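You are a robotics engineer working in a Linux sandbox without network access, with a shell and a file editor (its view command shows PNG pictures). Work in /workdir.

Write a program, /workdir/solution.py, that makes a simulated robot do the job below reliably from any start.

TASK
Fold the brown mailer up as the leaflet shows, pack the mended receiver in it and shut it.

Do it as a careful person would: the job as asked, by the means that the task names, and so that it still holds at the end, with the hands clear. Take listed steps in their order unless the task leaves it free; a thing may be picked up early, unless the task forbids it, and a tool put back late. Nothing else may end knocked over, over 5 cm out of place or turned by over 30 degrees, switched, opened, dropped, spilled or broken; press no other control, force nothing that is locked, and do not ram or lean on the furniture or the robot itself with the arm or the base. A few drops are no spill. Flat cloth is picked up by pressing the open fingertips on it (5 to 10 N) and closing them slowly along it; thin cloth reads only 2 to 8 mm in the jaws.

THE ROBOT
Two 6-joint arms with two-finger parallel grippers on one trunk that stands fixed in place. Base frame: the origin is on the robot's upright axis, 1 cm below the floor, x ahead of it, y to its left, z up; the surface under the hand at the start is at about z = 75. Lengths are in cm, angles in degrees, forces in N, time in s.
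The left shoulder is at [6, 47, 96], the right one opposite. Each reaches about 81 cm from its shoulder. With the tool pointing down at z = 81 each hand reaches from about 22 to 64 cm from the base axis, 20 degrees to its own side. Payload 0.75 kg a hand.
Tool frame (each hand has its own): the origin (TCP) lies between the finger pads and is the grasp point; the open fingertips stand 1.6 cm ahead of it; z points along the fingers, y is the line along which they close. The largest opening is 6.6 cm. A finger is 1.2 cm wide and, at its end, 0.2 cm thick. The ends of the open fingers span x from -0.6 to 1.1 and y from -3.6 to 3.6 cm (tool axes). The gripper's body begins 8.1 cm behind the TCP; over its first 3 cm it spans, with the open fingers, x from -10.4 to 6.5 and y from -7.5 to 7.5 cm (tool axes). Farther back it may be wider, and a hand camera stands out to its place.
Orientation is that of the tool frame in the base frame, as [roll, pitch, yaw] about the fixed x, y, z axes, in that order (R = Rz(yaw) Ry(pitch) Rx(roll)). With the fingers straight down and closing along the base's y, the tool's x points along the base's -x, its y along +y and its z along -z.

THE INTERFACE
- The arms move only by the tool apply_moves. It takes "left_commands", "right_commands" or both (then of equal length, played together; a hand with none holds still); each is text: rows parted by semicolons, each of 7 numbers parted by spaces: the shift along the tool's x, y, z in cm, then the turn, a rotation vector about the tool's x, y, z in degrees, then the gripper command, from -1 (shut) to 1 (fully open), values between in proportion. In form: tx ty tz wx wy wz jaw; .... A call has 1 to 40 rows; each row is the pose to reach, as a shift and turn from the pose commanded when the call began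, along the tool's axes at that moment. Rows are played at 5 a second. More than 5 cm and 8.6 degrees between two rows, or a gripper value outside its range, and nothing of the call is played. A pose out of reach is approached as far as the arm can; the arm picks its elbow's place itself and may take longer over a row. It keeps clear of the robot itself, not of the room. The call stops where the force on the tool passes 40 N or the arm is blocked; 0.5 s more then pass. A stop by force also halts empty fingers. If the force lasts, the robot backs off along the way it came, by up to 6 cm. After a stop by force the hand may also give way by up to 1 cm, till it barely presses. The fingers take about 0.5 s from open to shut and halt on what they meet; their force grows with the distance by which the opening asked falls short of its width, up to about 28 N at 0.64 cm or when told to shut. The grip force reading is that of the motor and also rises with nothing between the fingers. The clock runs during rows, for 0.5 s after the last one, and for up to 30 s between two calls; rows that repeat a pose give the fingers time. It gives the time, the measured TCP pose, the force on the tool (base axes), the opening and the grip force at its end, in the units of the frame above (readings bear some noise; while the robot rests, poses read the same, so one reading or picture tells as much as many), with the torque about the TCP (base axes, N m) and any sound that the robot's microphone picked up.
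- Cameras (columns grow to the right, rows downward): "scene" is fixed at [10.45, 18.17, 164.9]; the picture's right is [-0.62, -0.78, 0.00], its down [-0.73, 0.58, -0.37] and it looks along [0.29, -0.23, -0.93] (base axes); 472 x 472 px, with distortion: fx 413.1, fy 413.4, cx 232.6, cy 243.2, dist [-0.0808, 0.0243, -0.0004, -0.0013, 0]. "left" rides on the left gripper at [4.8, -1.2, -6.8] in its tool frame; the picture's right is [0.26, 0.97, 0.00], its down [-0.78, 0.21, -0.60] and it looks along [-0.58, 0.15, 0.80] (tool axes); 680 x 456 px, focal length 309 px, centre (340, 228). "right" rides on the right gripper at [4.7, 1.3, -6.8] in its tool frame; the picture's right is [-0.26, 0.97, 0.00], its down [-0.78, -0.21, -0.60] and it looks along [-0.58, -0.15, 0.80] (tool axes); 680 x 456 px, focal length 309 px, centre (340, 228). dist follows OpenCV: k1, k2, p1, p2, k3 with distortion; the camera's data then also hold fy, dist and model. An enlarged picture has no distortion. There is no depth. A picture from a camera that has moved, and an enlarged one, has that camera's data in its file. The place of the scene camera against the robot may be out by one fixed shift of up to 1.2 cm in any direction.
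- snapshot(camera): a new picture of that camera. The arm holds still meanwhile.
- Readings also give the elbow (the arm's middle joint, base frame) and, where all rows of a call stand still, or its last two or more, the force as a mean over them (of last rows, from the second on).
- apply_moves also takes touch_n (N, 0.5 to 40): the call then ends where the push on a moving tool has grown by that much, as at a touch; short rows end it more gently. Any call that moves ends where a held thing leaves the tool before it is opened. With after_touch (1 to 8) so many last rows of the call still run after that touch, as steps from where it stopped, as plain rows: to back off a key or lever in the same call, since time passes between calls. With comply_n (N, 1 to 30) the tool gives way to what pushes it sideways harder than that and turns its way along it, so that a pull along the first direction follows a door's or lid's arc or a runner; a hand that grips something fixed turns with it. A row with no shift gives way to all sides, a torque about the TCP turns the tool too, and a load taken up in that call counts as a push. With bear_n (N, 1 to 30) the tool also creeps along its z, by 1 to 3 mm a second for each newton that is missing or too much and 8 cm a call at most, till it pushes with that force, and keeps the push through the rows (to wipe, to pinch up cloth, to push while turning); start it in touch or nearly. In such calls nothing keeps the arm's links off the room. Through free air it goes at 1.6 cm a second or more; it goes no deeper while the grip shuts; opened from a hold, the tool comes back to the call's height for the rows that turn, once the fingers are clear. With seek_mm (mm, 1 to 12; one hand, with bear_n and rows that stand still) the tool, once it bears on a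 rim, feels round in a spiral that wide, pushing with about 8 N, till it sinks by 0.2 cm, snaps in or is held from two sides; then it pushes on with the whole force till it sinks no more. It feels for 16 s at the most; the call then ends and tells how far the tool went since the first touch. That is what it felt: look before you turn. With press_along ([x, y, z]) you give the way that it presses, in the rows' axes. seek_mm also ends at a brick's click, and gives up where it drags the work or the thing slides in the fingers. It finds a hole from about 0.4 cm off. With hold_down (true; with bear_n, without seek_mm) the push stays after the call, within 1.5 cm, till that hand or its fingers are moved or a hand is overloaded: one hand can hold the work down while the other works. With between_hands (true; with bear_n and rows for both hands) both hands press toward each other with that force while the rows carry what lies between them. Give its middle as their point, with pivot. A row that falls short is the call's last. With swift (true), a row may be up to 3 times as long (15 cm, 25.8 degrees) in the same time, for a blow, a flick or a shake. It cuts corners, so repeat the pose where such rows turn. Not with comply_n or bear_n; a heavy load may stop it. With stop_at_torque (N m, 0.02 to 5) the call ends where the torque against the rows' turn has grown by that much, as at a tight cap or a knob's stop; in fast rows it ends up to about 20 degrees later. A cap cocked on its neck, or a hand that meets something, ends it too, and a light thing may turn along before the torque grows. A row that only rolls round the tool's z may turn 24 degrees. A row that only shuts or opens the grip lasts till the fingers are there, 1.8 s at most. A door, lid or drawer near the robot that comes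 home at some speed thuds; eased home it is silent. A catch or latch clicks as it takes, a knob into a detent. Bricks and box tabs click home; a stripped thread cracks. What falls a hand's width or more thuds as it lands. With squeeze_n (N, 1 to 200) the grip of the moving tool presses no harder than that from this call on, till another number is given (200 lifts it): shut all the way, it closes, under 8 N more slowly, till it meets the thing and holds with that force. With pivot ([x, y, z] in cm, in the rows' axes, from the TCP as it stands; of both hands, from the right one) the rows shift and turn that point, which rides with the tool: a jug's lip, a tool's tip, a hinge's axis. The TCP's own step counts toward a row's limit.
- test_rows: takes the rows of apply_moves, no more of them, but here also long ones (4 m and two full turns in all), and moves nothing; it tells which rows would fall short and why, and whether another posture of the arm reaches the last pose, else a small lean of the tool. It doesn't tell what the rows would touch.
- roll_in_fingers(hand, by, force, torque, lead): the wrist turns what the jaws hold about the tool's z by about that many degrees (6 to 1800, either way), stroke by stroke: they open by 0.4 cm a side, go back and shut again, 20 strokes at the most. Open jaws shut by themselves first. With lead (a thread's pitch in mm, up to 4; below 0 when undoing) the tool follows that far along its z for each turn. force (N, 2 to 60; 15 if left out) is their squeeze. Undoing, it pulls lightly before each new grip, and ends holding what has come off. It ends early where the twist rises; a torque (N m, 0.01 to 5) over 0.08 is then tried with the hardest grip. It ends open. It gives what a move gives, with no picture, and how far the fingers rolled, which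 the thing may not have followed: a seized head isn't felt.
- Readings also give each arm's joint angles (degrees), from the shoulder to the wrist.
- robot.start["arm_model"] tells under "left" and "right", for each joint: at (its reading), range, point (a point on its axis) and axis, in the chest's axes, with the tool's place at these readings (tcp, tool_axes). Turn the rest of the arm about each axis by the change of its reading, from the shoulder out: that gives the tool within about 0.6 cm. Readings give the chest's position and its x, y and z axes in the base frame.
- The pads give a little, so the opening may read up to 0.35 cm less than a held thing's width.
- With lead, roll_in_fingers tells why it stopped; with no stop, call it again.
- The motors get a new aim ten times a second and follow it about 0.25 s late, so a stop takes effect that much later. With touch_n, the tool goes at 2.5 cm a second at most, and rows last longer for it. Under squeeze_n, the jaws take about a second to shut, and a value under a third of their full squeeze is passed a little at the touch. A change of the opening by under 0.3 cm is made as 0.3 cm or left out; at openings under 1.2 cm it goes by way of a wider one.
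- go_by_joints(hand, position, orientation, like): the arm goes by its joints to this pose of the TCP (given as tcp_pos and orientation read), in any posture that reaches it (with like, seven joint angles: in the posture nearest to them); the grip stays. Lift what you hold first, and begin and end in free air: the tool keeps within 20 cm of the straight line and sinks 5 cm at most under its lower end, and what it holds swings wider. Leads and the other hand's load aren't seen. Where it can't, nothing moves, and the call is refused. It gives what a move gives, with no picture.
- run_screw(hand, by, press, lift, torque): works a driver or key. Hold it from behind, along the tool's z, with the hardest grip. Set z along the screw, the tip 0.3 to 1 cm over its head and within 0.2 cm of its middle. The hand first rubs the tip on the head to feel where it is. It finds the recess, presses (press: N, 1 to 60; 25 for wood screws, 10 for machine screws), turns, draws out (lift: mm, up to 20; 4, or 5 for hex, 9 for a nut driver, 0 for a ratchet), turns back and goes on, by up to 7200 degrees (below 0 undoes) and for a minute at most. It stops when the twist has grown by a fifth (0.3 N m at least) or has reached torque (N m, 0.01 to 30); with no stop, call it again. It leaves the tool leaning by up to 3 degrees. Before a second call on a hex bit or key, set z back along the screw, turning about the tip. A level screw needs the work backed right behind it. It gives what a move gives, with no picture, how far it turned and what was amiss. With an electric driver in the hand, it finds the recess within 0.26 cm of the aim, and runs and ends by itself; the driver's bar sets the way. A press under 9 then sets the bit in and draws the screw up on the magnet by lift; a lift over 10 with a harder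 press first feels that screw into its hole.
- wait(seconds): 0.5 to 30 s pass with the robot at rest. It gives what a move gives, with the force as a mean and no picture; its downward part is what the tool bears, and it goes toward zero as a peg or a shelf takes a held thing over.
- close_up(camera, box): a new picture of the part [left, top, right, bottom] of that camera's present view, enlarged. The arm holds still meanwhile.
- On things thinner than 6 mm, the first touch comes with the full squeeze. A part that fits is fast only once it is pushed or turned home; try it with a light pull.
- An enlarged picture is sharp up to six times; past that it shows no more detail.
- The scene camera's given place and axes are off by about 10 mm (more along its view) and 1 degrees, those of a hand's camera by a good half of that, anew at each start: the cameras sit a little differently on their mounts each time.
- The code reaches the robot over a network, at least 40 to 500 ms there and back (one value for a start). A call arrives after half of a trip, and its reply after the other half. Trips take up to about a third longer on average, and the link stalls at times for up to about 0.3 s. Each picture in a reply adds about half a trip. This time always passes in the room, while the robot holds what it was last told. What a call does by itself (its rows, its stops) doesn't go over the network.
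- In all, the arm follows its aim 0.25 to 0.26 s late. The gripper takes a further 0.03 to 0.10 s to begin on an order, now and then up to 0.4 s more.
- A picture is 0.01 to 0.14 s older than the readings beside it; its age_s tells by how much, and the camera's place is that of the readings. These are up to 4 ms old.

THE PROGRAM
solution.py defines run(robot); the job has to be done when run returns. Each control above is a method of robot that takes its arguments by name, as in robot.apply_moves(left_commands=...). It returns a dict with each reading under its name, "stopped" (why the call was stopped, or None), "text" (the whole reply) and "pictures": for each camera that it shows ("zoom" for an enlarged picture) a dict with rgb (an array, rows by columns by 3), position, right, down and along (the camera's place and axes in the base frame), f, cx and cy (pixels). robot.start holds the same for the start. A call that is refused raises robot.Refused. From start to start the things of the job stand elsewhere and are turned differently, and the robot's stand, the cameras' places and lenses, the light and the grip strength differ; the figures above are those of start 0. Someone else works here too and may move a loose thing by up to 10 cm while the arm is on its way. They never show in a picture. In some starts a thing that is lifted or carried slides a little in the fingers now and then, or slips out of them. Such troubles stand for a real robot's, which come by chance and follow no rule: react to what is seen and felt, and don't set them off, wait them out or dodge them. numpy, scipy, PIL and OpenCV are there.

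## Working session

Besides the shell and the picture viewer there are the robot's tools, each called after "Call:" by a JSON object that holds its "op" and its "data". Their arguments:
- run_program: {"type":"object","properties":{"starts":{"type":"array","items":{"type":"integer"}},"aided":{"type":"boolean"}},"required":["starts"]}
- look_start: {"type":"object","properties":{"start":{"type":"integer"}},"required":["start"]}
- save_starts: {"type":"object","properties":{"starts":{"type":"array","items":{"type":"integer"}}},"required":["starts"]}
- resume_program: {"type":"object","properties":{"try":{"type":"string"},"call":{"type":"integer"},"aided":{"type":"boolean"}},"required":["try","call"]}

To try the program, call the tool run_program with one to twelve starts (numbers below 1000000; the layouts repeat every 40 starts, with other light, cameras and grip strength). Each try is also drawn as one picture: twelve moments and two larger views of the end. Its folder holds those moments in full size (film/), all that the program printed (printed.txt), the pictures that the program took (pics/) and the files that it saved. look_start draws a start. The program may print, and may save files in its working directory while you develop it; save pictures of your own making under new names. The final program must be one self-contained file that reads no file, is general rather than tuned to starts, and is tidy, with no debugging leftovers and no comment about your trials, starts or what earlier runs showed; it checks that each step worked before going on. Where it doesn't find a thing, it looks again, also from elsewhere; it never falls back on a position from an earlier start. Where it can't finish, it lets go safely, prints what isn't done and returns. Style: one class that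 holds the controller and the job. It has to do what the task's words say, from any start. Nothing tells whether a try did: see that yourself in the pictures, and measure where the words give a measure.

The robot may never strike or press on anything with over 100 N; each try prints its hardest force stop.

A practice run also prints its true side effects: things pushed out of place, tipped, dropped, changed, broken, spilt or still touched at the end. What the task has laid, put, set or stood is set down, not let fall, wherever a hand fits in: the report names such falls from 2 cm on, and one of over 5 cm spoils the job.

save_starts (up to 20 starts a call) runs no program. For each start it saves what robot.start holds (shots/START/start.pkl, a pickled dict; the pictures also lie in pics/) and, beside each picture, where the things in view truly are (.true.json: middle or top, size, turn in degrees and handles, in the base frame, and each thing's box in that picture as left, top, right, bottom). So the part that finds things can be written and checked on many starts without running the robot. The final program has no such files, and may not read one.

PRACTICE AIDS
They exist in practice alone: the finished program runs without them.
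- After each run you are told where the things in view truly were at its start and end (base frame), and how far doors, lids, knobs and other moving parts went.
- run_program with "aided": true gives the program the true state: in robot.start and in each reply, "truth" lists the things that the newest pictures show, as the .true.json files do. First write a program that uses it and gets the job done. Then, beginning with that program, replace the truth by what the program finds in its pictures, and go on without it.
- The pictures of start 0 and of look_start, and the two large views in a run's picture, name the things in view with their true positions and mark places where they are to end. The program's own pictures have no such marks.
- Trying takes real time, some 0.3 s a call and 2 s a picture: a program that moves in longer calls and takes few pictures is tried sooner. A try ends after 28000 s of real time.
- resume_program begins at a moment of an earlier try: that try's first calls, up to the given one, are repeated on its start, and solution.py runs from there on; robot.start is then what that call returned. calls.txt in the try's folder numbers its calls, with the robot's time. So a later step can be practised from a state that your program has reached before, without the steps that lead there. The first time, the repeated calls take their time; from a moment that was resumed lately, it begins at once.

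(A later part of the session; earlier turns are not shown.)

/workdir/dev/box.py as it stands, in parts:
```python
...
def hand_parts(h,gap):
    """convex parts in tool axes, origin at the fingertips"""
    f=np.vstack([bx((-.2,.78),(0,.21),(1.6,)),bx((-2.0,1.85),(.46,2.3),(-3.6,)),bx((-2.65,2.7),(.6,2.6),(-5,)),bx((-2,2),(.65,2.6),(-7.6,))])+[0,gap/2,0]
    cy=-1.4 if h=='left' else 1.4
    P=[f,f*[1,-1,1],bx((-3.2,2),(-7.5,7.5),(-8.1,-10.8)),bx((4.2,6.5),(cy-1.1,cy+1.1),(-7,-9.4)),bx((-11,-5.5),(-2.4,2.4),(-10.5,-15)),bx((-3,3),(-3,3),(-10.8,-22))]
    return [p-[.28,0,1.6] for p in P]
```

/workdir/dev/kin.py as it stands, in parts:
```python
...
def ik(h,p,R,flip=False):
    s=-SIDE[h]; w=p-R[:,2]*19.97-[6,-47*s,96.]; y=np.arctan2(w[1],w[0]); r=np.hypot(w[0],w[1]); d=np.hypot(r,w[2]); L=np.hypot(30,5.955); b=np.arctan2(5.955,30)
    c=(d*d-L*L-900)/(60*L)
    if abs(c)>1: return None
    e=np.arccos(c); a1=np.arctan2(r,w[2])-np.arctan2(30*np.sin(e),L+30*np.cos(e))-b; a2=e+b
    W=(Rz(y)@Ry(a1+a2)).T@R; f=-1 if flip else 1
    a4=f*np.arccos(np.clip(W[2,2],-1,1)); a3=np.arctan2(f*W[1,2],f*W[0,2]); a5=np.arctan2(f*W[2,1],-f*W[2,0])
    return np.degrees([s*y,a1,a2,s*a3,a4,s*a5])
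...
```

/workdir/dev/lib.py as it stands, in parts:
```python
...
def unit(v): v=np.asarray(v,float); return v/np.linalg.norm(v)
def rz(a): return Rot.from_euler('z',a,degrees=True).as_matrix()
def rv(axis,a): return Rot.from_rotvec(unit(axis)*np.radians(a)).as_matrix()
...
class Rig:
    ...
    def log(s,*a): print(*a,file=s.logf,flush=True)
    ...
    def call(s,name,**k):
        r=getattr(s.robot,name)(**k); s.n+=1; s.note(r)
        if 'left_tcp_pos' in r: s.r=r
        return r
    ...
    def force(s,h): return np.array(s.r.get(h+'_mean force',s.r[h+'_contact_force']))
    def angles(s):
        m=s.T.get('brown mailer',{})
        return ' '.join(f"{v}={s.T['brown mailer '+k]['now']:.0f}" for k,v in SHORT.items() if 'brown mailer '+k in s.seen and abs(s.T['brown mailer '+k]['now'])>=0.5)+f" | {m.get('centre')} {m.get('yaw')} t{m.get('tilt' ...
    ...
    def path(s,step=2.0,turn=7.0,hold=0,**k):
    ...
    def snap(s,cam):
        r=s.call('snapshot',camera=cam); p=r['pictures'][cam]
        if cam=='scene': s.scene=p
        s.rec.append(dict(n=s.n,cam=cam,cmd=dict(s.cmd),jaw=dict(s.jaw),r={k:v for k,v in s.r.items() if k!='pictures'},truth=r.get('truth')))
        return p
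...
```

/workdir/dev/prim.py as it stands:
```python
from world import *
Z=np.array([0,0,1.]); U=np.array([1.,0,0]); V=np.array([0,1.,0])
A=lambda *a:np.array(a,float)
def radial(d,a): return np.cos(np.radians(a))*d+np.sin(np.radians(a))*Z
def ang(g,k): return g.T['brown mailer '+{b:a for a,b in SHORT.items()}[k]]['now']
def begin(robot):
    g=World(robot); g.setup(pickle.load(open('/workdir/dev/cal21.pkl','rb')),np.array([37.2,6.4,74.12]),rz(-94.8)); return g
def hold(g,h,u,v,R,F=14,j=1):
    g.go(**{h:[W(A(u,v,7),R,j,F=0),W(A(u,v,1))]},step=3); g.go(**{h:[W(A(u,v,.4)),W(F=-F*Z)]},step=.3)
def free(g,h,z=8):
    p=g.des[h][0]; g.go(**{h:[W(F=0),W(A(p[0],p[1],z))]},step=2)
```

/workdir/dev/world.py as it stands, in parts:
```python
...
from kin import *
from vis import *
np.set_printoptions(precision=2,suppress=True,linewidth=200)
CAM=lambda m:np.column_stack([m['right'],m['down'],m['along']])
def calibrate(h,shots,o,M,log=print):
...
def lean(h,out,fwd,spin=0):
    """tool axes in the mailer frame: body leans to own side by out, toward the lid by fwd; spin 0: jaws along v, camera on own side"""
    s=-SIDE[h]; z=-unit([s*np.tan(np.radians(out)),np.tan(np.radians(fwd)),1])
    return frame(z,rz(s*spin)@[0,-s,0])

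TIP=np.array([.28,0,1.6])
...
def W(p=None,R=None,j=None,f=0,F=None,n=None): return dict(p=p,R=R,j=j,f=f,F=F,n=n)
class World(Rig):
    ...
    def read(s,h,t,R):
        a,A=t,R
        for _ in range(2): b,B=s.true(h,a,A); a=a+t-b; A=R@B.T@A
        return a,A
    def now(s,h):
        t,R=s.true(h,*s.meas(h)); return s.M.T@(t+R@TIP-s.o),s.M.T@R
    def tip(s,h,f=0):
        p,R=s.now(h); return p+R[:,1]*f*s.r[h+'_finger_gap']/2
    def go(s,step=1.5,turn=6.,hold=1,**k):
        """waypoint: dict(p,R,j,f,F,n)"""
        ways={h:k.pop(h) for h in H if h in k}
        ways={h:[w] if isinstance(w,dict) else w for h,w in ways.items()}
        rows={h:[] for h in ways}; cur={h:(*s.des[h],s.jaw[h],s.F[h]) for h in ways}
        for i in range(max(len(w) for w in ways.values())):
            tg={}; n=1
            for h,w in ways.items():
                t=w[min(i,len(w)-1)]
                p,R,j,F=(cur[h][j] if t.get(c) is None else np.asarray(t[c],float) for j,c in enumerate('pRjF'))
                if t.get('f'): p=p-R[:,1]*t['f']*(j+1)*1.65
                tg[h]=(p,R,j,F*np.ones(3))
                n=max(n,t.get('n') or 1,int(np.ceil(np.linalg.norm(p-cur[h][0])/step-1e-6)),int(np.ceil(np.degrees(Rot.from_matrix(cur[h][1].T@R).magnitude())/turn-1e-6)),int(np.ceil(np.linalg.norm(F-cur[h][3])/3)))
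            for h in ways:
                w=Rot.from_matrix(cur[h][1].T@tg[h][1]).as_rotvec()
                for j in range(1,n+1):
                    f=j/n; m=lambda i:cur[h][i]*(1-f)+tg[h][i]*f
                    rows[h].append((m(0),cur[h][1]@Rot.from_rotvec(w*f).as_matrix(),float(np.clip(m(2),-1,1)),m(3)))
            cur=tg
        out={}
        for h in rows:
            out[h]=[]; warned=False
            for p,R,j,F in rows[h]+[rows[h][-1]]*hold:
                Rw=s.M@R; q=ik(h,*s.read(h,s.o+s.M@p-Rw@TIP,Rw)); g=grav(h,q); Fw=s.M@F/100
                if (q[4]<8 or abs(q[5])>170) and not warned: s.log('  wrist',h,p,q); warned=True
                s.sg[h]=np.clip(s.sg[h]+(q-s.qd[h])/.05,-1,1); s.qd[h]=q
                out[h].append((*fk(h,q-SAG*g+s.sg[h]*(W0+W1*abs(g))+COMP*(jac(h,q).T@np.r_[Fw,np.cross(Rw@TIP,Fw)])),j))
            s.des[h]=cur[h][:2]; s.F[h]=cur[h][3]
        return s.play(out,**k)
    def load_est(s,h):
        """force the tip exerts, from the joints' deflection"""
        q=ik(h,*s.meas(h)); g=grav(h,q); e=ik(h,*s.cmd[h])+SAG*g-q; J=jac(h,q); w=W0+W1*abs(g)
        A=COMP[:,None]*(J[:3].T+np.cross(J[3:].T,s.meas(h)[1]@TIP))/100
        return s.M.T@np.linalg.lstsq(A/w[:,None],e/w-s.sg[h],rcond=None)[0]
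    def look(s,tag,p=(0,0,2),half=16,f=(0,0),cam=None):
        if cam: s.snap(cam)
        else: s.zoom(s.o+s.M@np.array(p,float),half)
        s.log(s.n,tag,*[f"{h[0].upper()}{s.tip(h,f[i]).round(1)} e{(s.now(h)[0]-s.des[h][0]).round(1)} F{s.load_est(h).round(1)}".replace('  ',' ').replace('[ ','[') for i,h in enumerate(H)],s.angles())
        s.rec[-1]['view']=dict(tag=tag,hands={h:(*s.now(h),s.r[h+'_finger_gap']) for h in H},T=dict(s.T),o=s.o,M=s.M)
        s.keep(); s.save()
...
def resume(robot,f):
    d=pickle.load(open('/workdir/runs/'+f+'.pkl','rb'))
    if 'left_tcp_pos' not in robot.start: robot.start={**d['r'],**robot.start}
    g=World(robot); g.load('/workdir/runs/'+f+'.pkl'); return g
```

```bash
cd /workdir; ./show 5 320
```

```text
runs/017_start21
push [  3.1  -10.22  -0.1 ] [-0.15  7.16  6.22] -0.0 0 24.3
5 [  3.11 -10.25   0.13] [ 0.27  6.94 11.57] 2.3 0 25.5
10 [  3.1  -10.23   0.43] [ 0.7   6.77 11.07] 5.7 0 26.7
20 [  3.1  -10.14   1.14] [1.32 6.4  9.93] 10.5 1 28.3
30 [  3.11 -10.01   2.04] [-0.04  6.7   8.2 ] 13.5 3 29.9
40 [ 3.09 -9.93  2.47] [2.25 5.3  9.05] 15.2 4 31.4
  !! 18 stopped in row 5 (left hand): the force on the tool passed its limit at 40 N (the readings are from after the stop); the commanded pose is now the measured one ['stops so far: 1, the hardest at 40 N', 'stopped in row 5 (left hand): the force on the tool passed its limit at 40 N (the readings are from after the stop); the
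50 [ 2.91 -9.98  3.41] [-0.49  0.03 -5.8 ] 1.6 0 32.9
20 50 L[2.5 4.2 0.6] e[0. 0.2 0.2] F[0.6 -3.8 -26.7] R[2.9 -10.  3.4] e[-0.2 -1.5 -0.7] F[-0.5 0. -5.8] FW=2 | [37.3, 6.1, 74.3] -95.0 t0
  !! 21 None ['stops so far: 1, the hardest at 40 N']
rel [ 2.62 -9.21  5.46] [-0.44 -0.32  0.97] 1.6 0 35.3
  !! 22 None ["right hand out of reach, approached as far as the arm can: row 5 (row 5: the arm would meet the robot's body; short by 1.1 cm and 4.0 degrees)", 'stops so far: 1, the hardest at 40 N']
           ~~~~~~^^^^^^^^^
  File "/workdir/dev/lib.py", line 52, in play
    if any('out of reach' in l for l in extra): s.save(); raise RuntimeError('short')
                                                          ^^^^^^^^^^^^^^^^^^^^^^^^^^^
RuntimeError: short
```

```bash
cd /workdir; cat >> dev/prim.py <<'E'
def test(g,**k):
    a={}
    for h,(p,R,j) in k.items():
        Rw=g.M@R; t,Q=g.read(h,g.o+g.M@p-Rw@TIP,Rw); p0,R0=g.cmd[h]
        a[h+'_commands']=' '.join(f'{v:.4f}' for v in [*(R0.T@(t-p0)),*Rot.from_matrix(R0.T@Q).as_rotvec(degrees=True),j])
    return g.call('test_rows',**a)['text']
E
cat > solution.py <<'E'
import sys; sys.path.insert(0,'/workdir/dev')
from prim import *
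def run(robot):
    g=resume(robot,'013_start21/state6')
    free(g,'left',6); free(g,'right',6)
    for lo,ro,ls,rs,j in ((40,0,0,0,-1),(40,20,0,0,-1),(55,20,0,0,-1),(40,40,0,0,-1),(25,25,0,0,-1),(40,20,0,-90,0),(30,30,-90,-90,-1),(40,0,0,-90,0),(15,15,-90,-90,-1)):
        L=lean('left',lo,0,ls); R=lean('right',ro,-10,rs)
        g.go(left=W(A(-12,-2,6),L,-1),right=W(A(14,-2,6),R,j),step=3)
        g.log(lo,ro,ls,rs,test(g,left=(A(3,-2,6),L,-1),right=(A(3,-2,6),R,j))[:420].replace('\n',' / '))
E
```

```text
(no output)
```

Call:
{"op": "resume_program", "data": {"try": "013_start21", "call": 6, "aided": true}}

```text
start 21: the program ran to its end; ended at 44 s after 20 calls; force stops 0; side effects: none; picture: runs/018_start21/film.png
truly, at the start (base frame, cm): brown mailer middle [37.2, 6.4, 74.3], turned -95.0 degrees; mended receiver middle [53.9, -18.9, 75.3], turned -1.0 degrees; brown mailer inside top [37.6, 6.4, 74.4], turned -95.0 degrees; brown mailer left front ear middle [30.4, 17.2, 74.3], turned to -0.0 degrees (shut 90.0, open 0.0); brown mailer left outer wall middle [38.1, 17.4, 74.3], turned to -0.0 degrees (shut 90.0, open 0.0); brown mailer front wall middle [29.4, 7.1, 74.3], turned to 0.0 degrees (shut 90.0, open 0.0); brown mailer left wall top middle [38.4, 20.3, 74.3], turned to -0.0 degrees (shut 90.0, open 0.0); brown mailer left inner wall middle [38.6, 23.2, 74.3], turned to -0.0 degrees (shut 90.0, open 0.0); brown mailer left back ear middle [45.7, 15.9, 74.3], turned to 0.0 degrees (shut 90.0, open 0.0); brown mailer back wall middle [45.0, 5.7, 74.3], turned to -0.0 degrees (shut 90.0, open 0.0); brown mailer right front ear middle [28.7, -3.1, 74.3], turned to -0.0 degrees (shut 90.0, open 0.0); brown mailer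 right outer wall middle [36.3, -4.6, 74.3], turned to -0.0 degrees (shut 90.0, open 0.0); brown mailer right inner wall middle [35.8, -10.4, 74.3], turned to -0.0 degrees (shut 90.0, open 0.0); brown mailer right wall top middle [36.0, -7.5, 74.3], turned to -0.0 degrees (shut 90.0, open 0.0); brown mailer left lid wing middle [53.4, 14.2, 74.3], turned to 0.0 degrees (shut 90.0, open 0.0); brown mailer right back ear middle [44.0, -4.4, 74.3], turned to 0.0 degrees (shut 90.0, open 0.0)
truly, at the end (base frame, cm): brown mailer middle [37.2, 6.3, 74.3], turned -95.0 degrees; mended receiver middle [53.9, -18.9, 75.3], turned -1.0 degrees; brown mailer inside top [37.6, 6.3, 74.4], turned -95.0 degrees; brown mailer left wall top middle [38.4, 20.2, 74.3], turned to -0.0 degrees (shut 90.0, open 0.0); brown mailer right wall top middle [36.1, -7.6, 74.3], turned to -0.0 degrees (shut 90.0, open 0.0); brown mailer left outer wall middle [38.2, 17.3, 74.3], turned to 0.0 degrees (shut 90.0, open 0.0); brown mailer right inner wall middle [35.8, -10.5, 74.3], turned to -0.0 degrees (shut 90.0, open 0.0); brown mailer right outer wall middle [36.3, -4.7, 74.3], turned to 0.0 degrees (shut 90.0, open 0.0); brown mailer left inner wall middle [38.7, 23.1, 74.3], turned to -0.0 degrees (shut 90.0, open 0.0); brown mailer left front ear middle [30.5, 17.1, 74.3], turned to 0.0 degrees (shut 90.0, open 0.0); brown mailer right front ear middle [28.8, -3.2, 74.3], turned to 0.0 degrees (shut 90.0, open 0.0); brown mailer left back ear middle [45.7, 15.9, 74.3], turned to 0.0 degrees (shut 90.0, open 0.0); brown mailer right back ear middle [44.0, -4.5, 74.3], turned to 0.0 degrees (shut 90.0, open 0.0); brown mailer front wall middle [29.5, 7.0, 74.3], turned to 0.0 degrees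 (shut 90.0, open 0.0); brown mailer back wall middle [45.0, 5.7, 74.3], turned to -0.0 degrees (shut 90.0, open 0.0); brown mailer left lid wing middle [53.5, 14.1, 74.3], turned to 0.0 degrees (shut 90.0, open 0.0)
truly, parts that move: brown mailer left front ear turns from 90 (shut) to 0 (open) degrees: -0 at the start, -0 to -0 on the way, 0 at the end; brown mailer left outer wall turns from 90 (shut) to 0 (open) degrees: -0 at the start, -0 to -0 on the way, 0 at the end; brown mailer front wall turns from 90 (shut) to 0 (open) degrees: 0 at the start, 0 to 0 on the way, 0 at the end; brown mailer left wall top turns from 90 (shut) to 0 (open) degrees: -0 at the start, -0 to -0 on the way, -0 at the end; brown mailer left inner wall turns from 90 (shut) to 0 (open) degrees: -0 at the start, -0 to -0 on the way, -0 at the end; brown mailer left back ear turns from 90 (shut) to 0 (open) degrees: 0 at the start, 0 to 0 on the way, 0 at the end; brown mailer back wall turns from 90 (shut) to 0 (open) degrees: -0 at the start, -0 to -0 on the way, -0 at the end; brown mailer right front ear turns from 90 (shut) to 0 (open) degrees: -0 at the start, -0 to -0 on the way, 0 at the end
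```

```bash
cd /workdir; cat runs/018*/log.txt
```

```text
40 0 0 0 left hand would fall short: row 1 (row 1: the arm would meet the other arm; short by 3.3 cm and 0.0 degrees; another posture of the arm reaches the last pose) / right hand would fall short: row 1 (row 1: the arm would meet the other arm; short by 1.2 cm and 0.0 degrees; another posture of the arm reaches the last pose)
40 20 0 0 every row is in reach
55 20 0 0 every row is in reach
40 40 0 0 every row is in reach
25 25 0 0 every row is in reach
40 20 0 -90 every row is in reach
30 30 -90 -90 every row is in reach
40 0 0 -90 left hand would fall short: row 1 (row 1: the arm would meet the other arm; short by 3.1 cm and 0.0 degrees; another posture of the arm reaches the last pose) / right hand would fall short: row 1 (row 1: the arm would meet the other arm; short by 1.2 cm and 0.0 degrees; another posture of the arm reaches the last pose)
15 15 -90 -90 every row is in reach
```

```bash
cd /workdir; cat > solution.py <<'E'
import sys; sys.path.insert(0,'/workdir/dev')
from prim import *
def run(robot):
    g=resume(robot,'013_start21/state6')
    g.snap('right'); free(g,'left',2)
    B=lean('right',0,-16); f=1; d=-V; c=A(3,-5.05,.05); L=5.3; J=-.1
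    g.go(right=[W(c+5.9*d+1*Z,B,J,f,0)])
    hold(g,'left',1.5,-1.5,lean('left',48,5),13,-1)
    def arc(a,r,F=0,R=B,j=J): return W(c+r*radial(d,a),R,j,f,-F*radial(d,a))
    def rep(t): g.log(t,g.tip('right',f),g.load_est('right'),ang(g,'FW'),g.T['brown mailer']['tilt'],g.r['clock'])
    g.go(right=[W(c+5.8*d,B,J,f),W(F=-4*Z),W(c+5.3*d,B,J,f,-2*d-3*Z)],step=.5)
    g.go(right=W(F=-7.5*d-2*Z),left=W(F=-13*Z+5*d)); rep('push')
    for a,F in ((5,7.5),(10,7.5),(20,7.5),(30,7.5),(40,7),(50,7),(60,7),(70,7)):
        g.go(right=arc(a,L,F),left=W(F=-13*Z+5*d*np.cos(np.radians(a))),step=.2,hold=0); rep(a)
    g.look('70',f=(0,f))
    g.go(right=[arc(70,5.3),arc(70,6.5)],left=W(F=-13*Z),step=.4); rep('rel')
    B=lean('right',15,-10)
    g.go(right=[arc(35,6.5,0,B,-1),arc(15,6.3,0,B,-1)]); rep('under')
    g.look('under',f=(0,f))
    for a in (90,120,150,165):
        g.go(right=[arc(b,4.4,0,B,-1) for b in range(30,a+1,15)],step=.7); rep(a)
        g.look('held',f=(0,f))
        if a==90: free(g,'left',2); hold(g,'left',1,3,lean('left',48,5),13,-1)
        if a==165:
            g.go(right=[arc(173,4.4,0,B,-1),W(F=-8*Z)],step=.7); rep('pressed'); g.look('held',f=(0,f))
        g.go(right=[arc(b,4.4,0,B,-1) for b in range(a,14,-15)],step=1.5); rep('  released')
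    g.look('end',f=(0,f))
E
```

```text
(no output)
```

Call:
{"op": "resume_program", "data": {"try": "013_start21", "call": 6, "aided": true}}

```text
start 21: the program crashed; ended at 41 s after 19 calls; force stops 0; side effects: post box is still touched; picture: runs/019_start21/film.png
truly, at the start (base frame, cm): brown mailer middle [37.2, 6.4, 74.3], turned -95.0 degrees; mended receiver middle [53.9, -18.9, 75.3], turned -1.0 degrees; brown mailer inside top [37.6, 6.4, 74.4], turned -95.0 degrees; brown mailer left front ear middle [30.4, 17.2, 74.3], turned to -0.0 degrees (shut 90.0, open 0.0); brown mailer left outer wall middle [38.1, 17.4, 74.3], turned to -0.0 degrees (shut 90.0, open 0.0); brown mailer front wall middle [29.4, 7.1, 74.3], turned to 0.0 degrees (shut 90.0, open 0.0); brown mailer left wall top middle [38.4, 20.3, 74.3], turned to -0.0 degrees (shut 90.0, open 0.0); brown mailer left inner wall middle [38.6, 23.2, 74.3], turned to -0.0 degrees (shut 90.0, open 0.0); brown mailer left back ear middle [45.7, 15.9, 74.3], turned to 0.0 degrees (shut 90.0, open 0.0); brown mailer back wall middle [45.0, 5.7, 74.3], turned to -0.0 degrees (shut 90.0, open 0.0); brown mailer right front ear middle [28.7, -3.1, 74.3], turned to -0.0 degrees (shut 90.0, open 0.0); brown mailer right outer wall middle [36.3, -4.6, 74.3], turned to -0.0 degrees (shut 90.0, open 0.0); brown mailer right inner wall middle [35.8, -10.4, 74.3], turned to -0.0 degrees (shut 90.0, open 0.0); brown mailer right wall top middle [36.0, -7.5, 74.3], turned to -0.0 degrees (shut 90.0, open 0.0); brown mailer left lid wing middle [53.4, 14.2, 74.3], turned to 0.0 degrees (shut 90.0, open 0.0); brown mailer right back ear middle [44.0, -4.4, 74.3], turned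 to 0.0 degrees (shut 90.0, open 0.0)
truly, at the end (base frame, cm): brown mailer middle [38.3, 6.2, 74.3], turned -94.0 degrees; mended receiver middle [53.9, -18.9, 75.3], turned -1.0 degrees; brown mailer inside top [38.7, 6.2, 74.4], turned -94.0 degrees; brown mailer front wall middle [30.5, 6.7, 74.3], turned to 0.0 degrees (shut 90.0, open 0.0); brown mailer right front ear middle [30.0, -3.5, 74.3], turned to 0.0 degrees (shut 90.0, open 0.0); brown mailer back wall middle [46.1, 5.7, 74.3], turned to 0.0 degrees (shut 90.0, open 0.0); brown mailer right outer wall middle [37.6, -4.8, 74.3], turned to 0.0 degrees (shut 90.0, open 0.0); brown mailer left outer wall middle [39.0, 17.2, 74.3], turned to 0.1 degrees (shut 90.0, open 0.0); brown mailer left front ear middle [31.3, 16.9, 74.3], turned to 0.0 degrees (shut 90.0, open 0.0); brown mailer right back ear middle [45.3, -4.5, 74.3], turned to 0.0 degrees (shut 90.0, open 0.0); brown mailer right wall top middle [37.4, -7.7, 74.3], turned to -0.0 degrees (shut 90.0, open 0.0); brown mailer left back ear middle [46.6, 15.9, 74.3], turned to 0.0 degrees (shut 90.0, open 0.0); brown mailer left wall top middle [39.2, 20.2, 74.3], turned to 0.0 degrees (shut 90.0, open 0.0); brown mailer right inner wall middle [37.2, -10.6, 74.3], turned to -0.0 degrees (shut 90.0, open 0.0); brown mailer lid middle [53.7, 5.2, 74.3], turned to 0.0 degrees (shut 90.0, open 0.0); brown mailer left inner wall middle [39.4, 23.1, 74.3], turned to -0.0 degrees (shut 90.0, open 0.0)
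truly, parts that move: brown mailer left front ear turns from 90 (shut) to 0 (open) degrees: -0 at the start, -0 to -0 on the way, 0 at the end; brown mailer left outer wall turns from 90 (shut) to 0 (open) degrees: -0 at the start, -0 to 0.1 on the way, 0.1 at the end; brown mailer front wall turns from 90 (shut) to 0 (open) degrees: 0 at the start, 0 to 0 on the way, 0 at the end; brown mailer left wall top turns from 90 (shut) to 0 (open) degrees: -0 at the start, -0 to -0 on the way, 0 at the end; brown mailer left inner wall turns from 90 (shut) to 0 (open) degrees: -0 at the start, -0 to -0 on the way, -0 at the end; brown mailer left back ear turns from 90 (shut) to 0 (open) degrees: 0 at the start, 0 to 0 on the way, 0 at the end; brown mailer back wall turns from 90 (shut) to 0 (open) degrees: -0 at the start, -0 to -0 on the way, 0 at the end; brown mailer right front ear turns from 90 (shut) to 0 (open) degrees: -0 at the start, -0 to -0 on the way, 0 at the end
Traceback (most recent call last):
  File "solution.py", line 18, in run
    g.go(right=[arc(35,6.5,0,B,-1),arc(15,6.3,0,B,-1)]); rep('under')
    ~~~~^^^^^^^^^^^^^^^^^^^^^^^^^^^^^^^^^^^^^^^^^^^^^^^
  File "/workdir/dev/world.py", line 81, in go
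    return s.play(out,**k)
           ~~~~~~^^^^^^^^^
  File "/workdir/dev/lib.py", line 52, in play
    if any('out of reach' in l for l in extra): s.save(); raise RuntimeError('short')
                                                          ^^^^^^^^^^^^^^^^^^^^^^^^^^^
RuntimeError: short
```

```bash
cd /workdir; ./show 4 400
```

```text
runs/019_start21
push [  2.9  -10.37  -0.08] [-0.93  7.58  2.7 ] 0.0 0 24.9
5 [ 4.44 -4.76  1.02] [-0.52 -0.57  5.38] 0.0 0 26.1
10 [ 4.27 -4.92  1.4 ] [ 0.56 -0.74  4.18] 0.0 0 27.3
20 [ 4.62 -4.98  1.91] [-0.71 -0.1  -0.85] 0.0 0 28.9
30 [ 4.56 -5.13  2.56] [ 0.53 -0.58  3.56] 0.0 0 30.5
40 [ 4.54 -5.32  3.05] [-0.05 -0.38  0.15] 0.0 0 32.1
50 [ 4.31 -5.31  3.55] [ 1.14 -0.89  3.01] 0.0 0 33.7
60 [ 4.14 -5.27  4.17] [-0.   -0.41  4.3 ] 0.0 0 35.5
70 [ 4.01 -5.2   4.06] [-0.2  -0.2  -1.42] 0.0 0 37.1
23 70 L[2.3 -1.6 0.6] e[0.8 -0.1 0.2] F[-9.3 -7.6 -10.9] R[4. -5.2 4.1] e[1.1 1.7 -1. ] F[-0.2 -0.2 -1.4]  | [38.3, 6.2, 74.3] -94.0 t0
rel [ 3.11 -7.34  5.91] [-0.49  0.28 -2.07] 0.0 0 39.3
  !! 25 None ["right hand out of reach, approached as far as the arm can: row 6 (row 6: the arm would meet the robot's body; short by 0.8 cm and 0.0 degrees)"]
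           ~~~~~~^^^^^^^^^
  File "/workdir/dev/lib.py", line 52, in play
    if any('out of reach' in l for l in extra): s.save(); raise RuntimeError('short')
                                                          ^^^^^^^^^^^^^^^^^^^^^^^^^^^
RuntimeError: short
```

```bash
cd /workdir; python3 - <<'E'
s=open('dev/world.py').read()
s=s.replace("""            for h in ways:
                w=Rot.from_matrix(cur[h][1].T@tg[h][1]).as_rotvec()
                for j in range(1,n+1):
                    f=j/n; m=lambda""","""            far=max(np.linalg.norm(tg[h][0]-cur[h][0]) for h in ways)/n
            for h in ways:
                w=Rot.from_matrix(cur[h][1].T@tg[h][1]).as_rotvec()
                for j in [*range(1,n),*([n-.45,n-.2,n-.07] if far>.9 and i==max(len(w) for w in ways.values())-1 else []),n]:
                    f=j/n; m=lambda""")
s=s.replace("int(np.ceil(np.linalg.norm(F-cur[h][3])/3)))","int(np.ceil(np.linalg.norm(F-cur[h][3])/3)),int(np.ceil(abs(j-cur[h][2])/.5)))")
s=s.replace("    def load_est(s,h):","""    def reframe(s,o,M):
        for h in H: s.des[h]=(M.T@(s.o+s.M@s.des[h][0]-o),M.T@s.M@s.des[h][1]); s.F[h]=M.T@s.M@s.F[h]
        s.o,s.M=o,M
    def relocate(s):
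        P={'front wall':(0,-5.15),'back wall':(0,5.15),'left outer wall':(-8.32,0),'right outer wall':(8.32,0)}
        a=[(0,0)]; b=[s.T['brown mailer']['centre'][:2]]
        for k,p in P.items():
            if 'brown mailer '+k in s.seen: a.append(p); b.append(s.T['brown mailer '+k]['pivot'][:2])
        a=np.array(a,float)@[1,1j]; b=np.array(b)@[1,1j]; z=((b-b.mean())*(a-a.mean()).conj()).sum()+30*np.exp(1j*np.radians(s.T['brown mailer']['yaw'])); z/=abs(z); c=b.mean()-z*a.mean()
        s.reframe(np.array([c.real,c.imag,s.o[2]]),rz(np.degrees(np.angle(z))))
    def load_est(s,h):""")
open('dev/world.py','w').write(s)
E
cat >> dev/prim.py <<'E'
S={'left':-1,'right':1}
OTHER={'left':'right','right':'left'}
def drag(g,x,y,yaw,u=12,v=0):
    P={h:A(S[h]*u,v,.3) for h in H}
    g.go(**{h:[W(P[h]+7*Z,lean(h,25,0),-1,F=0),W(P[h]+.8*Z)] for h in H},step=3)
    g.go(**{h:[W(P[h]),W(F=-8*Z)] for h in H},step=.3)
    P={h:A(*g.now(h)[0][:2],.3) for h in H}
    g.reframe(A(x,y,g.o[2]),rz(yaw)); e={h:P[h]-g.des[h][0] for h in H}
    g.go(**{h:W(P[h],lean(h,25,0),F=-8*Z+2.5*unit(e[h])) for h in H},step=.8)
    for i in range(3):
        e={h:(P[h]-g.now(h)[0])*[1,1,0] for h in H}; g.log('drag',e)
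        if max(np.linalg.norm(x) for x in e.values())<.5: break
        g.go(**{h:W(g.des[h][0]+e[h]) for h in H},step=.3)
    g.go(**{h:[W(A(*g.now(h)[0][:2],.3),F=-5*Z),W(F=0),W(g.now(h)[0]+1.5*Z,n=2),W(P[h]+7*Z)] for h in H})
def edge_lift(g,h,c,d,L,R,J,f,top,push=7.5,down=13,rep=None,turn=None):
    """c: hinge point in line with the push, d: outward, L: distance of the edge"""
    o=OTHER[h]
    g.go(**{h:[W(c+(L+.5)*d+6*Z,R,J,f,0),W(c+(L+.5)*d+1*Z,R,J,f)]},step=3)
    g.go(**{h:[W(c+(L+.4)*d,R,J,f),W(F=-3*Z)]},step=.3); rep and rep('planted')
    g.go(**{h:[W(c+L*d,R,J,f,-2*d-3*Z),W(F=-push*d-2*Z)],o:[W(F=-down*Z+2*d),W(F=-down*Z+push*d)]},step=.2); rep and rep('pushed')
    for a in [5,*range(10,top+1,10)]:
        r=radial(d,a); Q=R if turn is None else rv(np.cross(d,Z),turn(a))@R
        g.go(**{h:W(c+L*r,Q,J,f,-push*r),o:W(F=-down*Z+(push-1.5)*d*np.cos(np.radians(a)))},step=.25,hold=0); rep and rep(a)
E
cat > solution.py <<'E'
import sys; sys.path.insert(0,'/workdir/dev')
from prim import *
def run(robot):
    g=begin(robot)
    drag(g,35,0,-90); g.look('dragged'); g.relocate(); g.log(g.o,g.M[0,0])
    hold(g,'left',5,0,lean('left',48,-5),13,-1); g.look('held'); g.relocate()
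    def rep(t): g.log(t,g.tip('right',-1),g.load_est('right'),g.angles(),g.r['clock'])
    edge_lift(g,'right',A(9.5,5.15,.05),V,5.0,lean('right',0,14),-.2,-1,80,rep=rep,turn=lambda a:max(0,a-40))
    g.look('80',f=(0,-1))
E
```

```text
(no output)
```

Call:
{"op": "run_program", "data": {"starts": [21], "aided": true}}

```text
start 21: the program ran to its end; ended at 46 s after 26 calls; force stops 0; side effects: post box is still touched; picture: runs/020_start21/film.png
truly, at the start (base frame, cm): brown mailer middle [37.2, 6.4, 74.3], turned -95.0 degrees; mended receiver middle [53.9, -18.9, 75.3], turned -1.0 degrees; brown mailer inside top [37.6, 6.4, 74.4], turned -95.0 degrees; brown mailer left front ear middle [30.4, 17.2, 74.3], turned to -0.0 degrees (shut 90.0, open 0.0); brown mailer left outer wall middle [38.1, 17.4, 74.3], turned to -0.0 degrees (shut 90.0, open 0.0); brown mailer front wall middle [29.4, 7.1, 74.3], turned to 0.0 degrees (shut 90.0, open 0.0); brown mailer left wall top middle [38.4, 20.3, 74.3], turned to -0.0 degrees (shut 90.0, open 0.0); brown mailer left inner wall middle [38.6, 23.2, 74.3], turned to -0.0 degrees (shut 90.0, open 0.0); brown mailer left back ear middle [45.7, 15.9, 74.3], turned to 0.0 degrees (shut 90.0, open 0.0); brown mailer back wall middle [45.0, 5.7, 74.3], turned to -0.0 degrees (shut 90.0, open 0.0); brown mailer right front ear middle [28.7, -3.1, 74.3], turned to -0.0 degrees (shut 90.0, open 0.0); brown mailer right outer wall middle [36.3, -4.6, 74.3], turned to -0.0 degrees (shut 90.0, open 0.0); brown mailer right inner wall middle [35.8, -10.4, 74.3], turned to -0.0 degrees (shut 90.0, open 0.0); brown mailer right wall top middle [36.0, -7.5, 74.3], turned to -0.0 degrees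 (shut 90.0, open 0.0); brown mailer left lid wing middle [53.4, 14.2, 74.3], turned to 0.0 degrees (shut 90.0, open 0.0); brown mailer right back ear middle [44.0, -4.4, 74.3], turned to 0.0 degrees (shut 90.0, open 0.0)
truly, at the end (base frame, cm): brown mailer middle [34.7, 1.6, 74.3], turned -96.0 degrees; mended receiver middle [53.9, -18.9, 75.3], turned -1.0 degrees; brown mailer inside top [35.1, 1.5, 74.4], turned -96.0 degrees; brown mailer right outer wall middle [33.5, -9.4, 74.3], turned to 0.0 degrees (shut 90.0, open 0.0); brown mailer right back ear middle [41.2, -9.4, 74.3], turned to 0.1 degrees (shut 90.0, open 0.0); brown mailer right wall top middle [33.2, -12.3, 74.3], turned to 0.5 degrees (shut 90.0, open 0.0); brown mailer right lid wing middle [49.2, -9.2, 74.3], turned to 0.0 degrees (shut 90.0, open 0.0); brown mailer back wall middle [42.5, 0.7, 74.3], turned to 0.0 degrees (shut 90.0, open 0.0); brown mailer right front ear middle [26.0, -7.8, 74.3], turned to 0.0 degrees (shut 90.0, open 0.0); brown mailer front wall middle [27.0, 2.4, 74.3], turned to 0.0 degrees (shut 90.0, open 0.0); brown mailer right inner wall middle [32.9, -15.2, 74.3], turned to -0.0 degrees (shut 90.0, open 0.0); brown mailer lid middle [50.1, -0.1, 74.3], turned to 0.0 degrees (shut 90.0, open 0.0); brown mailer left outer wall middle [35.9, 12.5, 74.3], turned to 0.0 degrees (shut 90.0, open 0.0); brown mailer left back ear middle [43.5, 10.9, 74.3], turned to 0.1 degrees (shut 90.0, open 0.0); brown mailer left front ear middle [28.2, 12.6, 74.3], turned to 0.0 degrees (shut 90.0, open 0.0); brown mailer tuck flap middle [57.3, -0.9, 74.3], turned to 0.0 degrees (shut 90.0, open 0.0)
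truly, parts that move: brown mailer left front ear turns from 90 (shut) to 0 (open) degrees: -0 at the start, -0 to -0 on the way, 0 at the end; brown mailer left outer wall turns from 90 (shut) to 0 (open) degrees: -0 at the start, -0 to -0 on the way, 0 at the end; brown mailer front wall turns from 90 (shut) to 0 (open) degrees: 0 at the start, 0 to 0 on the way, 0 at the end; brown mailer left wall top turns from 90 (shut) to 0 (open) degrees: -0 at the start, -0 to 0.3 on the way, 0.3 at the end; brown mailer left inner wall turns from 90 (shut) to 0 (open) degrees: -0 at the start, -0 to -0 on the way, -0 at the end; brown mailer left back ear turns from 90 (shut) to 0 (open) degrees: 0 at the start, 0 to 0.1 on the way, 0.1 at the end; brown mailer back wall turns from 90 (shut) to 0 (open) degrees: -0 at the start, -0 to -0 on the way, 0 at the end; brown mailer right front ear turns from 90 (shut) to 0 (open) degrees: -0 at the start, -0 to -0 on the way, 0 at the end
```

```bash
cd /workdir; ./show 3 480
```

```text
runs/020_start21
drag {'left': array([ 0.79, -1.13, -0.  ]), 'right': array([-0.13, -0.2 , -0.  ])}
drag {'left': array([-0.49,  0.99, -0.  ]), 'right': array([-0.43, -0.25, -0.  ])}
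drag {'left': array([-0.76,  1.28, -0.  ]), 'right': array([-0.43, -0.3 , -0.  ])}
10 dragged L[-11.8  0.1  7.4] e[0.2 0. 0.1] F[-1.5 -0.8 5.4] R[11.8 -0.  7.4] e[-0. -0.  0.1] F[0.5 -0.3 1.1] RT=1 | [35.8, 0.7, 74.3] -90.0 t0
[35.82  0.7  74.12] 2.220446049250313e-16
13 held L[5.1 0.3 0.7] e[0.1 0.3 0.3] F[-9.2 -5.5 -11.3] R[12.5 -0.8 7.4] e[-0. -0.  0.1] F[0.5 -0.3 1.1] RT=1 | [35.8, 0.7, 74.3] -90.0 t0
planted [ 9.62 10.65  0.01] [-0.72  0.54  0.04] RT=1 | [35.8, 0.7, 74.3] -90.0 t0 32.1
pushed [9.1  8.97 0.06] [-1.35 -3.74  4.83] RT=1 | [35.2, 1.2, 74.3] -94.0 t0 33.7
5 [8.71 8.2  0.19] [-0.95 -2.76  0.24] RT=0 | [34.8, 1.6, 74.3] -96.0 t0 34.7
10 [7.37 6.1  0.4 ] [ 0.48  0.35 -2.85] RT=0 | [34.8, 1.6, 74.3] -96.0 t0 35.7
20 [7.4  6.2  1.24] [ 0.61  0.1  -5.04] RT=0 | [34.8, 1.6, 74.3] -96.0 t0 37.2
30 [7.58 6.15 1.86] [ 0.64  0.02 -5.29] RT=0 | [34.8, 1.6, 74.3] -96.0 t0 38.5
40 [7.89 6.01 2.35] [ 1.1  -0.51 -4.14] RT=0 | [34.8, 1.6, 74.3] -96.0 t0 40.0
50 [9.05 6.64 2.97] [-0.97 -0.84 -7.5 ] RT=0 | [34.7, 1.6, 74.3] -96.0 t0 41.4
60 [10.14  7.08  3.53] [-2.38 -1.68  2.52] RT=0 | [34.7, 1.6, 74.3] -96.0 t0 42.8
70 [10.98  7.68  4.43] [-0.79 -5.58 19.06] RT=0 | [34.7, 1.6, 74.3] -96.0 t0 44.1
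80 [11.83  8.18  5.09] [-0.7  -8.   21.63] RT=0 | [34.7, 1.6, 74.3] -96.0 t0 45.5
26 80 L[6.1 -1.1 0.7] e[1.1 -1.1 0.3] F[-22.4 -8.8  0.7] R[11.8 8.2 5.1] e[2.1 2.2 0.1] F[-0.7 -8. 21.6] RT=0 | [34.7, 1.6, 74.3] -96.0 t0
```

```bash
cd /workdir; cat >> dev/box.py <<'E'
import functools
@functools.lru_cache(None)
def hulls(h,gap):
    out=[]
    for P in hand_parts(h,gap):
        C=ConvexHull(P); E={tuple(sorted((t[i],t[i-1]))) for t in C.simplices for i in range(3)}
        out.append((np.vstack([np.linspace(P[a],P[b],int(np.linalg.norm(P[a]-P[b])/.7)+2) for a,b in E]),np.unique(C.equations.round(4),axis=0)))
    return out
NAMES=['f+','f-','rail','cam','dummy','body']
def inside(Q,h,p,R,gap):
    q=(Q-p)@R; return min(((q@e[:,:3].T+e[:,3]).max(1).min(),NAMES[i]) for i,(_,e) in enumerate(hulls(h,round(gap*2)/2)))
def clearance(hands):
    out=[]
    for h,o in (('left','right'),('right','left')):
        p,R,gap=hands[h]
        for i,(P,_) in enumerate(hulls(h,round(gap*2)/2)):
            Q=P@R.T+p; d,n=inside(Q,o,*hands[o]); out.append((d,f'{h} {NAMES[i]}/{n}'))
            if i>1: out.append((Q[:,2].min(),f'{h} {NAMES[i]}/table'))
    return min(out)
E
python3 - <<'E'
s=open('/workdir/dev/world.py').read()
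s=s.replace("from vis import *\n","from vis import *\nimport box\n")
s=s.replace("""        out={}
        for h in rows:
""","""        out={}; N=len(next(iter(rows.values())))
        c=min(box.clearance({h:(*rows[h][i][:2],(rows[h][i][2]+1)*3.3) if h in rows else (*s.des[h],(s.jaw[h]+1)*3.3) for h in H}) for i in range(N-1,-1,-4))
        if c[0]<.6: s.log('  clearance',s.n+1,round(c[0],1),c[1])
        for h in rows:
""")
open('/workdir/dev/world.py','w').write(s)
E
cat > solution.py <<'E'
import sys; sys.path.insert(0,'/workdir/dev')
from prim import *
def run(robot):
    g=resume(robot,'020_start21/state10'); g.look('start'); g.relocate()
    R=lean('right',0,14,180)
    g.go(right=[W(A(17,8,10),lean('right',15,0,90),-.2),W(A(12,11,8),R)],step=3,turn=8)
    hold(g,'left',9.3,1,lean('left',48,-15),13,-1); g.look('held'); g.relocate()
    def rep(t): g.log(t,g.tip('right',1),g.load_est('right'),g.angles(),g.r['clock'])
    edge_lift(g,'right',A(9.5,5.15,.05),V,5.0,R,-.2,1,80,rep=rep,turn=lambda a:max(0,a-40))
    g.look('80',f=(0,1))
E
python3 -c "
import sys; sys.path.insert(0,'dev')
from prim import *
for sp in (-90,0,90,180): print(sp,ik('right',A(43,-15,84),rz(-90)@lean('right',15,0,sp)))"
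```

```text
-90 [35.95 29.99 91.61 15.75 50.54 26.74]
0 [ 35.95  29.99  91.61  15.75  50.54 -63.26]
90 [  35.95   29.99   91.61   15.75   50.54 -153.26]
180 [ 35.95  29.99  91.61  15.75  50.54 116.74]
```

```bash
cd /workdir; sed -i "s/lean('right',15,0,90)/lean('right',15,0,-90)/" solution.py
```

```text
(no output)
```

Call:
{"op": "resume_program", "data": {"try": "020_start21", "call": 10, "aided": true}}

```text
start 21: the program ran to its end; ended at 51 s after 19 calls; force stops 0; side effects: post box back is still touched; post box right back ear is still touched; post box is still touched; picture: runs/021_start21/film.png
truly, at the start (base frame, cm): brown mailer middle [37.2, 6.4, 74.3], turned -95.0 degrees; mended receiver middle [53.9, -18.9, 75.3], turned -1.0 degrees; brown mailer inside top [37.6, 6.4, 74.4], turned -95.0 degrees; brown mailer left front ear middle [30.4, 17.2, 74.3], turned to -0.0 degrees (shut 90.0, open 0.0); brown mailer left outer wall middle [38.1, 17.4, 74.3], turned to -0.0 degrees (shut 90.0, open 0.0); brown mailer front wall middle [29.4, 7.1, 74.3], turned to 0.0 degrees (shut 90.0, open 0.0); brown mailer left wall top middle [38.4, 20.3, 74.3], turned to -0.0 degrees (shut 90.0, open 0.0); brown mailer left inner wall middle [38.6, 23.2, 74.3], turned to -0.0 degrees (shut 90.0, open 0.0); brown mailer left back ear middle [45.7, 15.9, 74.3], turned to 0.0 degrees (shut 90.0, open 0.0); brown mailer back wall middle [45.0, 5.7, 74.3], turned to -0.0 degrees (shut 90.0, open 0.0); brown mailer right front ear middle [28.7, -3.1, 74.3], turned to -0.0 degrees (shut 90.0, open 0.0); brown mailer right outer wall middle [36.3, -4.6, 74.3], turned to -0.0 degrees (shut 90.0, open 0.0); brown mailer right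 inner wall middle [35.8, -10.4, 74.3], turned to -0.0 degrees (shut 90.0, open 0.0); brown mailer right wall top middle [36.0, -7.5, 74.3], turned to -0.0 degrees (shut 90.0, open 0.0); brown mailer left lid wing middle [53.4, 14.2, 74.3], turned to 0.0 degrees (shut 90.0, open 0.0); brown mailer right back ear middle [44.0, -4.4, 74.3], turned to 0.0 degrees (shut 90.0, open 0.0)
truly, at the end (base frame, cm): brown mailer middle [35.6, 2.3, 74.3], turned -97.0 degrees; mended receiver middle [53.9, -18.9, 75.3], turned -1.0 degrees; brown mailer inside top [36.0, 2.2, 74.4], turned -97.0 degrees; brown mailer right back ear middle [42.0, -8.8, 74.3], turned to 0.2 degrees (shut 90.0, open 0.0); brown mailer right outer wall middle [34.3, -8.7, 74.3], turned to 0.0 degrees (shut 90.0, open 0.0); brown mailer right wall top middle [33.9, -11.6, 74.3], turned to 0.6 degrees (shut 90.0, open 0.0); brown mailer back wall middle [43.4, 1.3, 74.3], turned to 0.0 degrees (shut 90.0, open 0.0); brown mailer right inner wall middle [33.5, -14.5, 74.3], turned to -0.0 degrees (shut 90.0, open 0.0); brown mailer right lid wing middle [49.9, -8.7, 74.3], turned to 0.0 degrees (shut 90.0, open 0.0); brown mailer right front ear middle [26.8, -6.9, 74.3], turned to 0.1 degrees (shut 90.0, open 0.0); brown mailer lid middle [51.0, 0.3, 74.3], turned to 0.0 degrees (shut 90.0, open 0.0); brown mailer front wall middle [27.9, 3.2, 74.3], turned to 0.0 degrees (shut 90.0, open 0.0); brown mailer left back ear middle [44.5, 11.5, 74.3], turned to 0.0 degrees (shut 90.0, open 0.0); brown mailer tuck flap middle [58.2, -0.6, 74.3], turned to 0.0 degrees (shut 90.0, open 0.0); brown mailer left outer wall middle [37.0, 13.2, 74.3], turned to -0.0 degrees (shut 90.0, open 0.0); brown mailer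 left lid wing middle [52.2, 9.4, 74.3], turned to 0.0 degrees (shut 90.0, open 0.0)
truly, parts that move: brown mailer left front ear turns from 90 (shut) to 0 (open) degrees: -0 at the start, -0 to -0 on the way, 0 at the end; brown mailer left outer wall turns from 90 (shut) to 0 (open) degrees: -0 at the start, -0 to -0 on the way, -0 at the end; brown mailer front wall turns from 90 (shut) to 0 (open) degrees: 0 at the start, 0 to 0 on the way, 0 at the end; brown mailer left wall top turns from 90 (shut) to 0 (open) degrees: -0 at the start, -0 to 0.3 on the way, 0.3 at the end; brown mailer left inner wall turns from 90 (shut) to 0 (open) degrees: -0 at the start, -0 to -0 on the way, -0 at the end; brown mailer left back ear turns from 90 (shut) to 0 (open) degrees: 0 at the start, 0 to 0 on the way, 0 at the end; brown mailer back wall turns from 90 (shut) to 0 (open) degrees: -0 at the start, -0 to -0 on the way, 0 at the end; brown mailer right front ear turns from 90 (shut) to 0 (open) degrees: -0 at the start, -0 to 0.1 on the way, 0.1 at the end
```

```bash
cd /workdir; ./show 3 480
```

```text
runs/021_start21
12 start L[-11.8  0.1  7.4] e[0.2 0. 0.1] F[-1.5 -0.8 5.4] R[11.8 -0.  7.4] e[-0. -0.  0.1] F[0.5 -0.3 1.1] RT=1 | [35.8, 0.7, 74.3] -90.0 t0
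16 held L[9.7 1.1 0.7] e[0.4 0.1 0.3] F[-42.8 -23.7 -1.7] R[12.2 11.  8. ] e[0.2 0. 0. ] F[-0.4 0.3 6.3] RT=1 | [35.8, 0.7, 74.3] -90.0 t0
planted [ 9.4  10.34 -0.01] [ 0.76 -0.48 -3.4 ] RT=1 | [35.8, 0.7, 74.3] -90.0 t0 37.6
pushed [8.24 8.08 0.34] [-0.73 -2.22 -2.18] RT=1 | [35.9, 2.4, 74.3] -96.0 t0 39.2
5 [7.87 7.43 0.4 ] [-0.21 -1.39  2.28] RT=1 | [35.9, 2.4, 74.3] -96.0 t0 40.2
10 [7.99 7.32 0.41] [-0.09 -1.52  1.72] RT=1 | [35.8, 2.3, 74.3] -96.0 t0 41.2
20 [8.04 6.69 1.07] [-0.6  -0.24 -1.43] RT=1 | [35.6, 2.2, 74.3] -97.0 t0 42.6
30 [7.87 6.4  1.77] [-0.38  0.27 -3.2 ] RT=1 | [35.6, 2.2, 74.3] -96.0 t0 44.0
40 [8.18 6.14 1.91] [-0.45  0.33 -5.37] RT=1 | [35.6, 2.2, 74.3] -96.0 t0 45.4
  clearance 25 0.0 right rail/dummy
50 [8.56 5.87 2.91] [-0.54  0.56 -0.85] RT=1 | [35.6, 2.2, 74.3] -97.0 t0 46.8
  clearance 26 0.2 right rail/dummy
60 [9.03 5.72 3.23] [-0.65  0.41 -2.17] RT=1 | [35.6, 2.2, 74.3] -97.0 t0 48.2
  clearance 27 -1.0 left dummy/body
  !! 27 None ['the right wrist leant on something, up to 5 N']
70 [9.78 5.89 3.73] [-0.69 -0.77  3.93] RT=1 | [35.6, 2.3, 74.3] -97.0 t0 49.6
  clearance 28 -1.4 left dummy/body
  !! 28 None ['the right wrist leant on something, up to 5 N']
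80 [9.74 5.25 3.95] [-0.36  0.07  3.13] RT=1 | [35.6, 2.3, 74.3] -97.0 t0 51.0
29 80 L[8. 4. 0.5] e[-1.3 3.  0.1] F[-9.8 -8.5 -6.7] R[9.7 5.3 3.9] e[0.3 -0.8 -1. ] F[-0.4 0.1 3.1] RT=1 | [35.6, 2.3, 74.3] -97.0 t0
```

```bash
cd /workdir; cat >> dev/prim.py <<'E'
def pinch_lift(g,h,c,d,L,R,top,rep,down=14,N=8,span=6.05):
    """c: hinge point (z 0.15), d: outward, L: distance of the edge, R: upright tool"""
    ax=np.cross(d,Z); P=c+(L-span)*d+.15*Z
    def at(a,j,F,gap=None,dz=0):
        e=c+L*radial(d,a)-.09*radial(d,a+90)-P; t=np.degrees(np.arctan2(e[2],e@d)); gap=gap or np.linalg.norm(e)
        return W(P+unit(e)*gap/2+dz*Z,rv(ax,t)@R,j,F=-F*Z)
    g.go(**{h:[at(0,1,0,6.6,6),at(0,1,0,6.6,1)]},step=3)
    g.go(**{h:[at(0,1,0,6.6),at(0,1,down,6.6)]},step=.3); rep('planted')
    g.jaw[h]=-1.
    g.go(**{h:at(0,-1,down)},hold=5,squeeze_n=N); rep('shut')
    for a in [5,*range(10,top+1,10)]:
        g.go(**{h:at(a,-1,down)},turn=3,hold=0); rep(a)
E
cat > solution.py <<'E'
import sys; sys.path.insert(0,'/workdir/dev')
from prim import *
def run(robot):
    g=resume(robot,'020_start21/state10'); g.look('start'); g.relocate()
    def rep(t): g.log(t,g.tip('right',1),g.tip('right',-1),g.r['right_finger_gap'],g.r['right_grip_force'],g.force('right'),g.angles(),g.r['clock'])
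    pinch_lift(g,'right',A(9.4,5.15,.15),V,5.0,lean('right',0,0),50,rep)
    g.look('50',f=(0,1))
E
```

```text
(no output)
```

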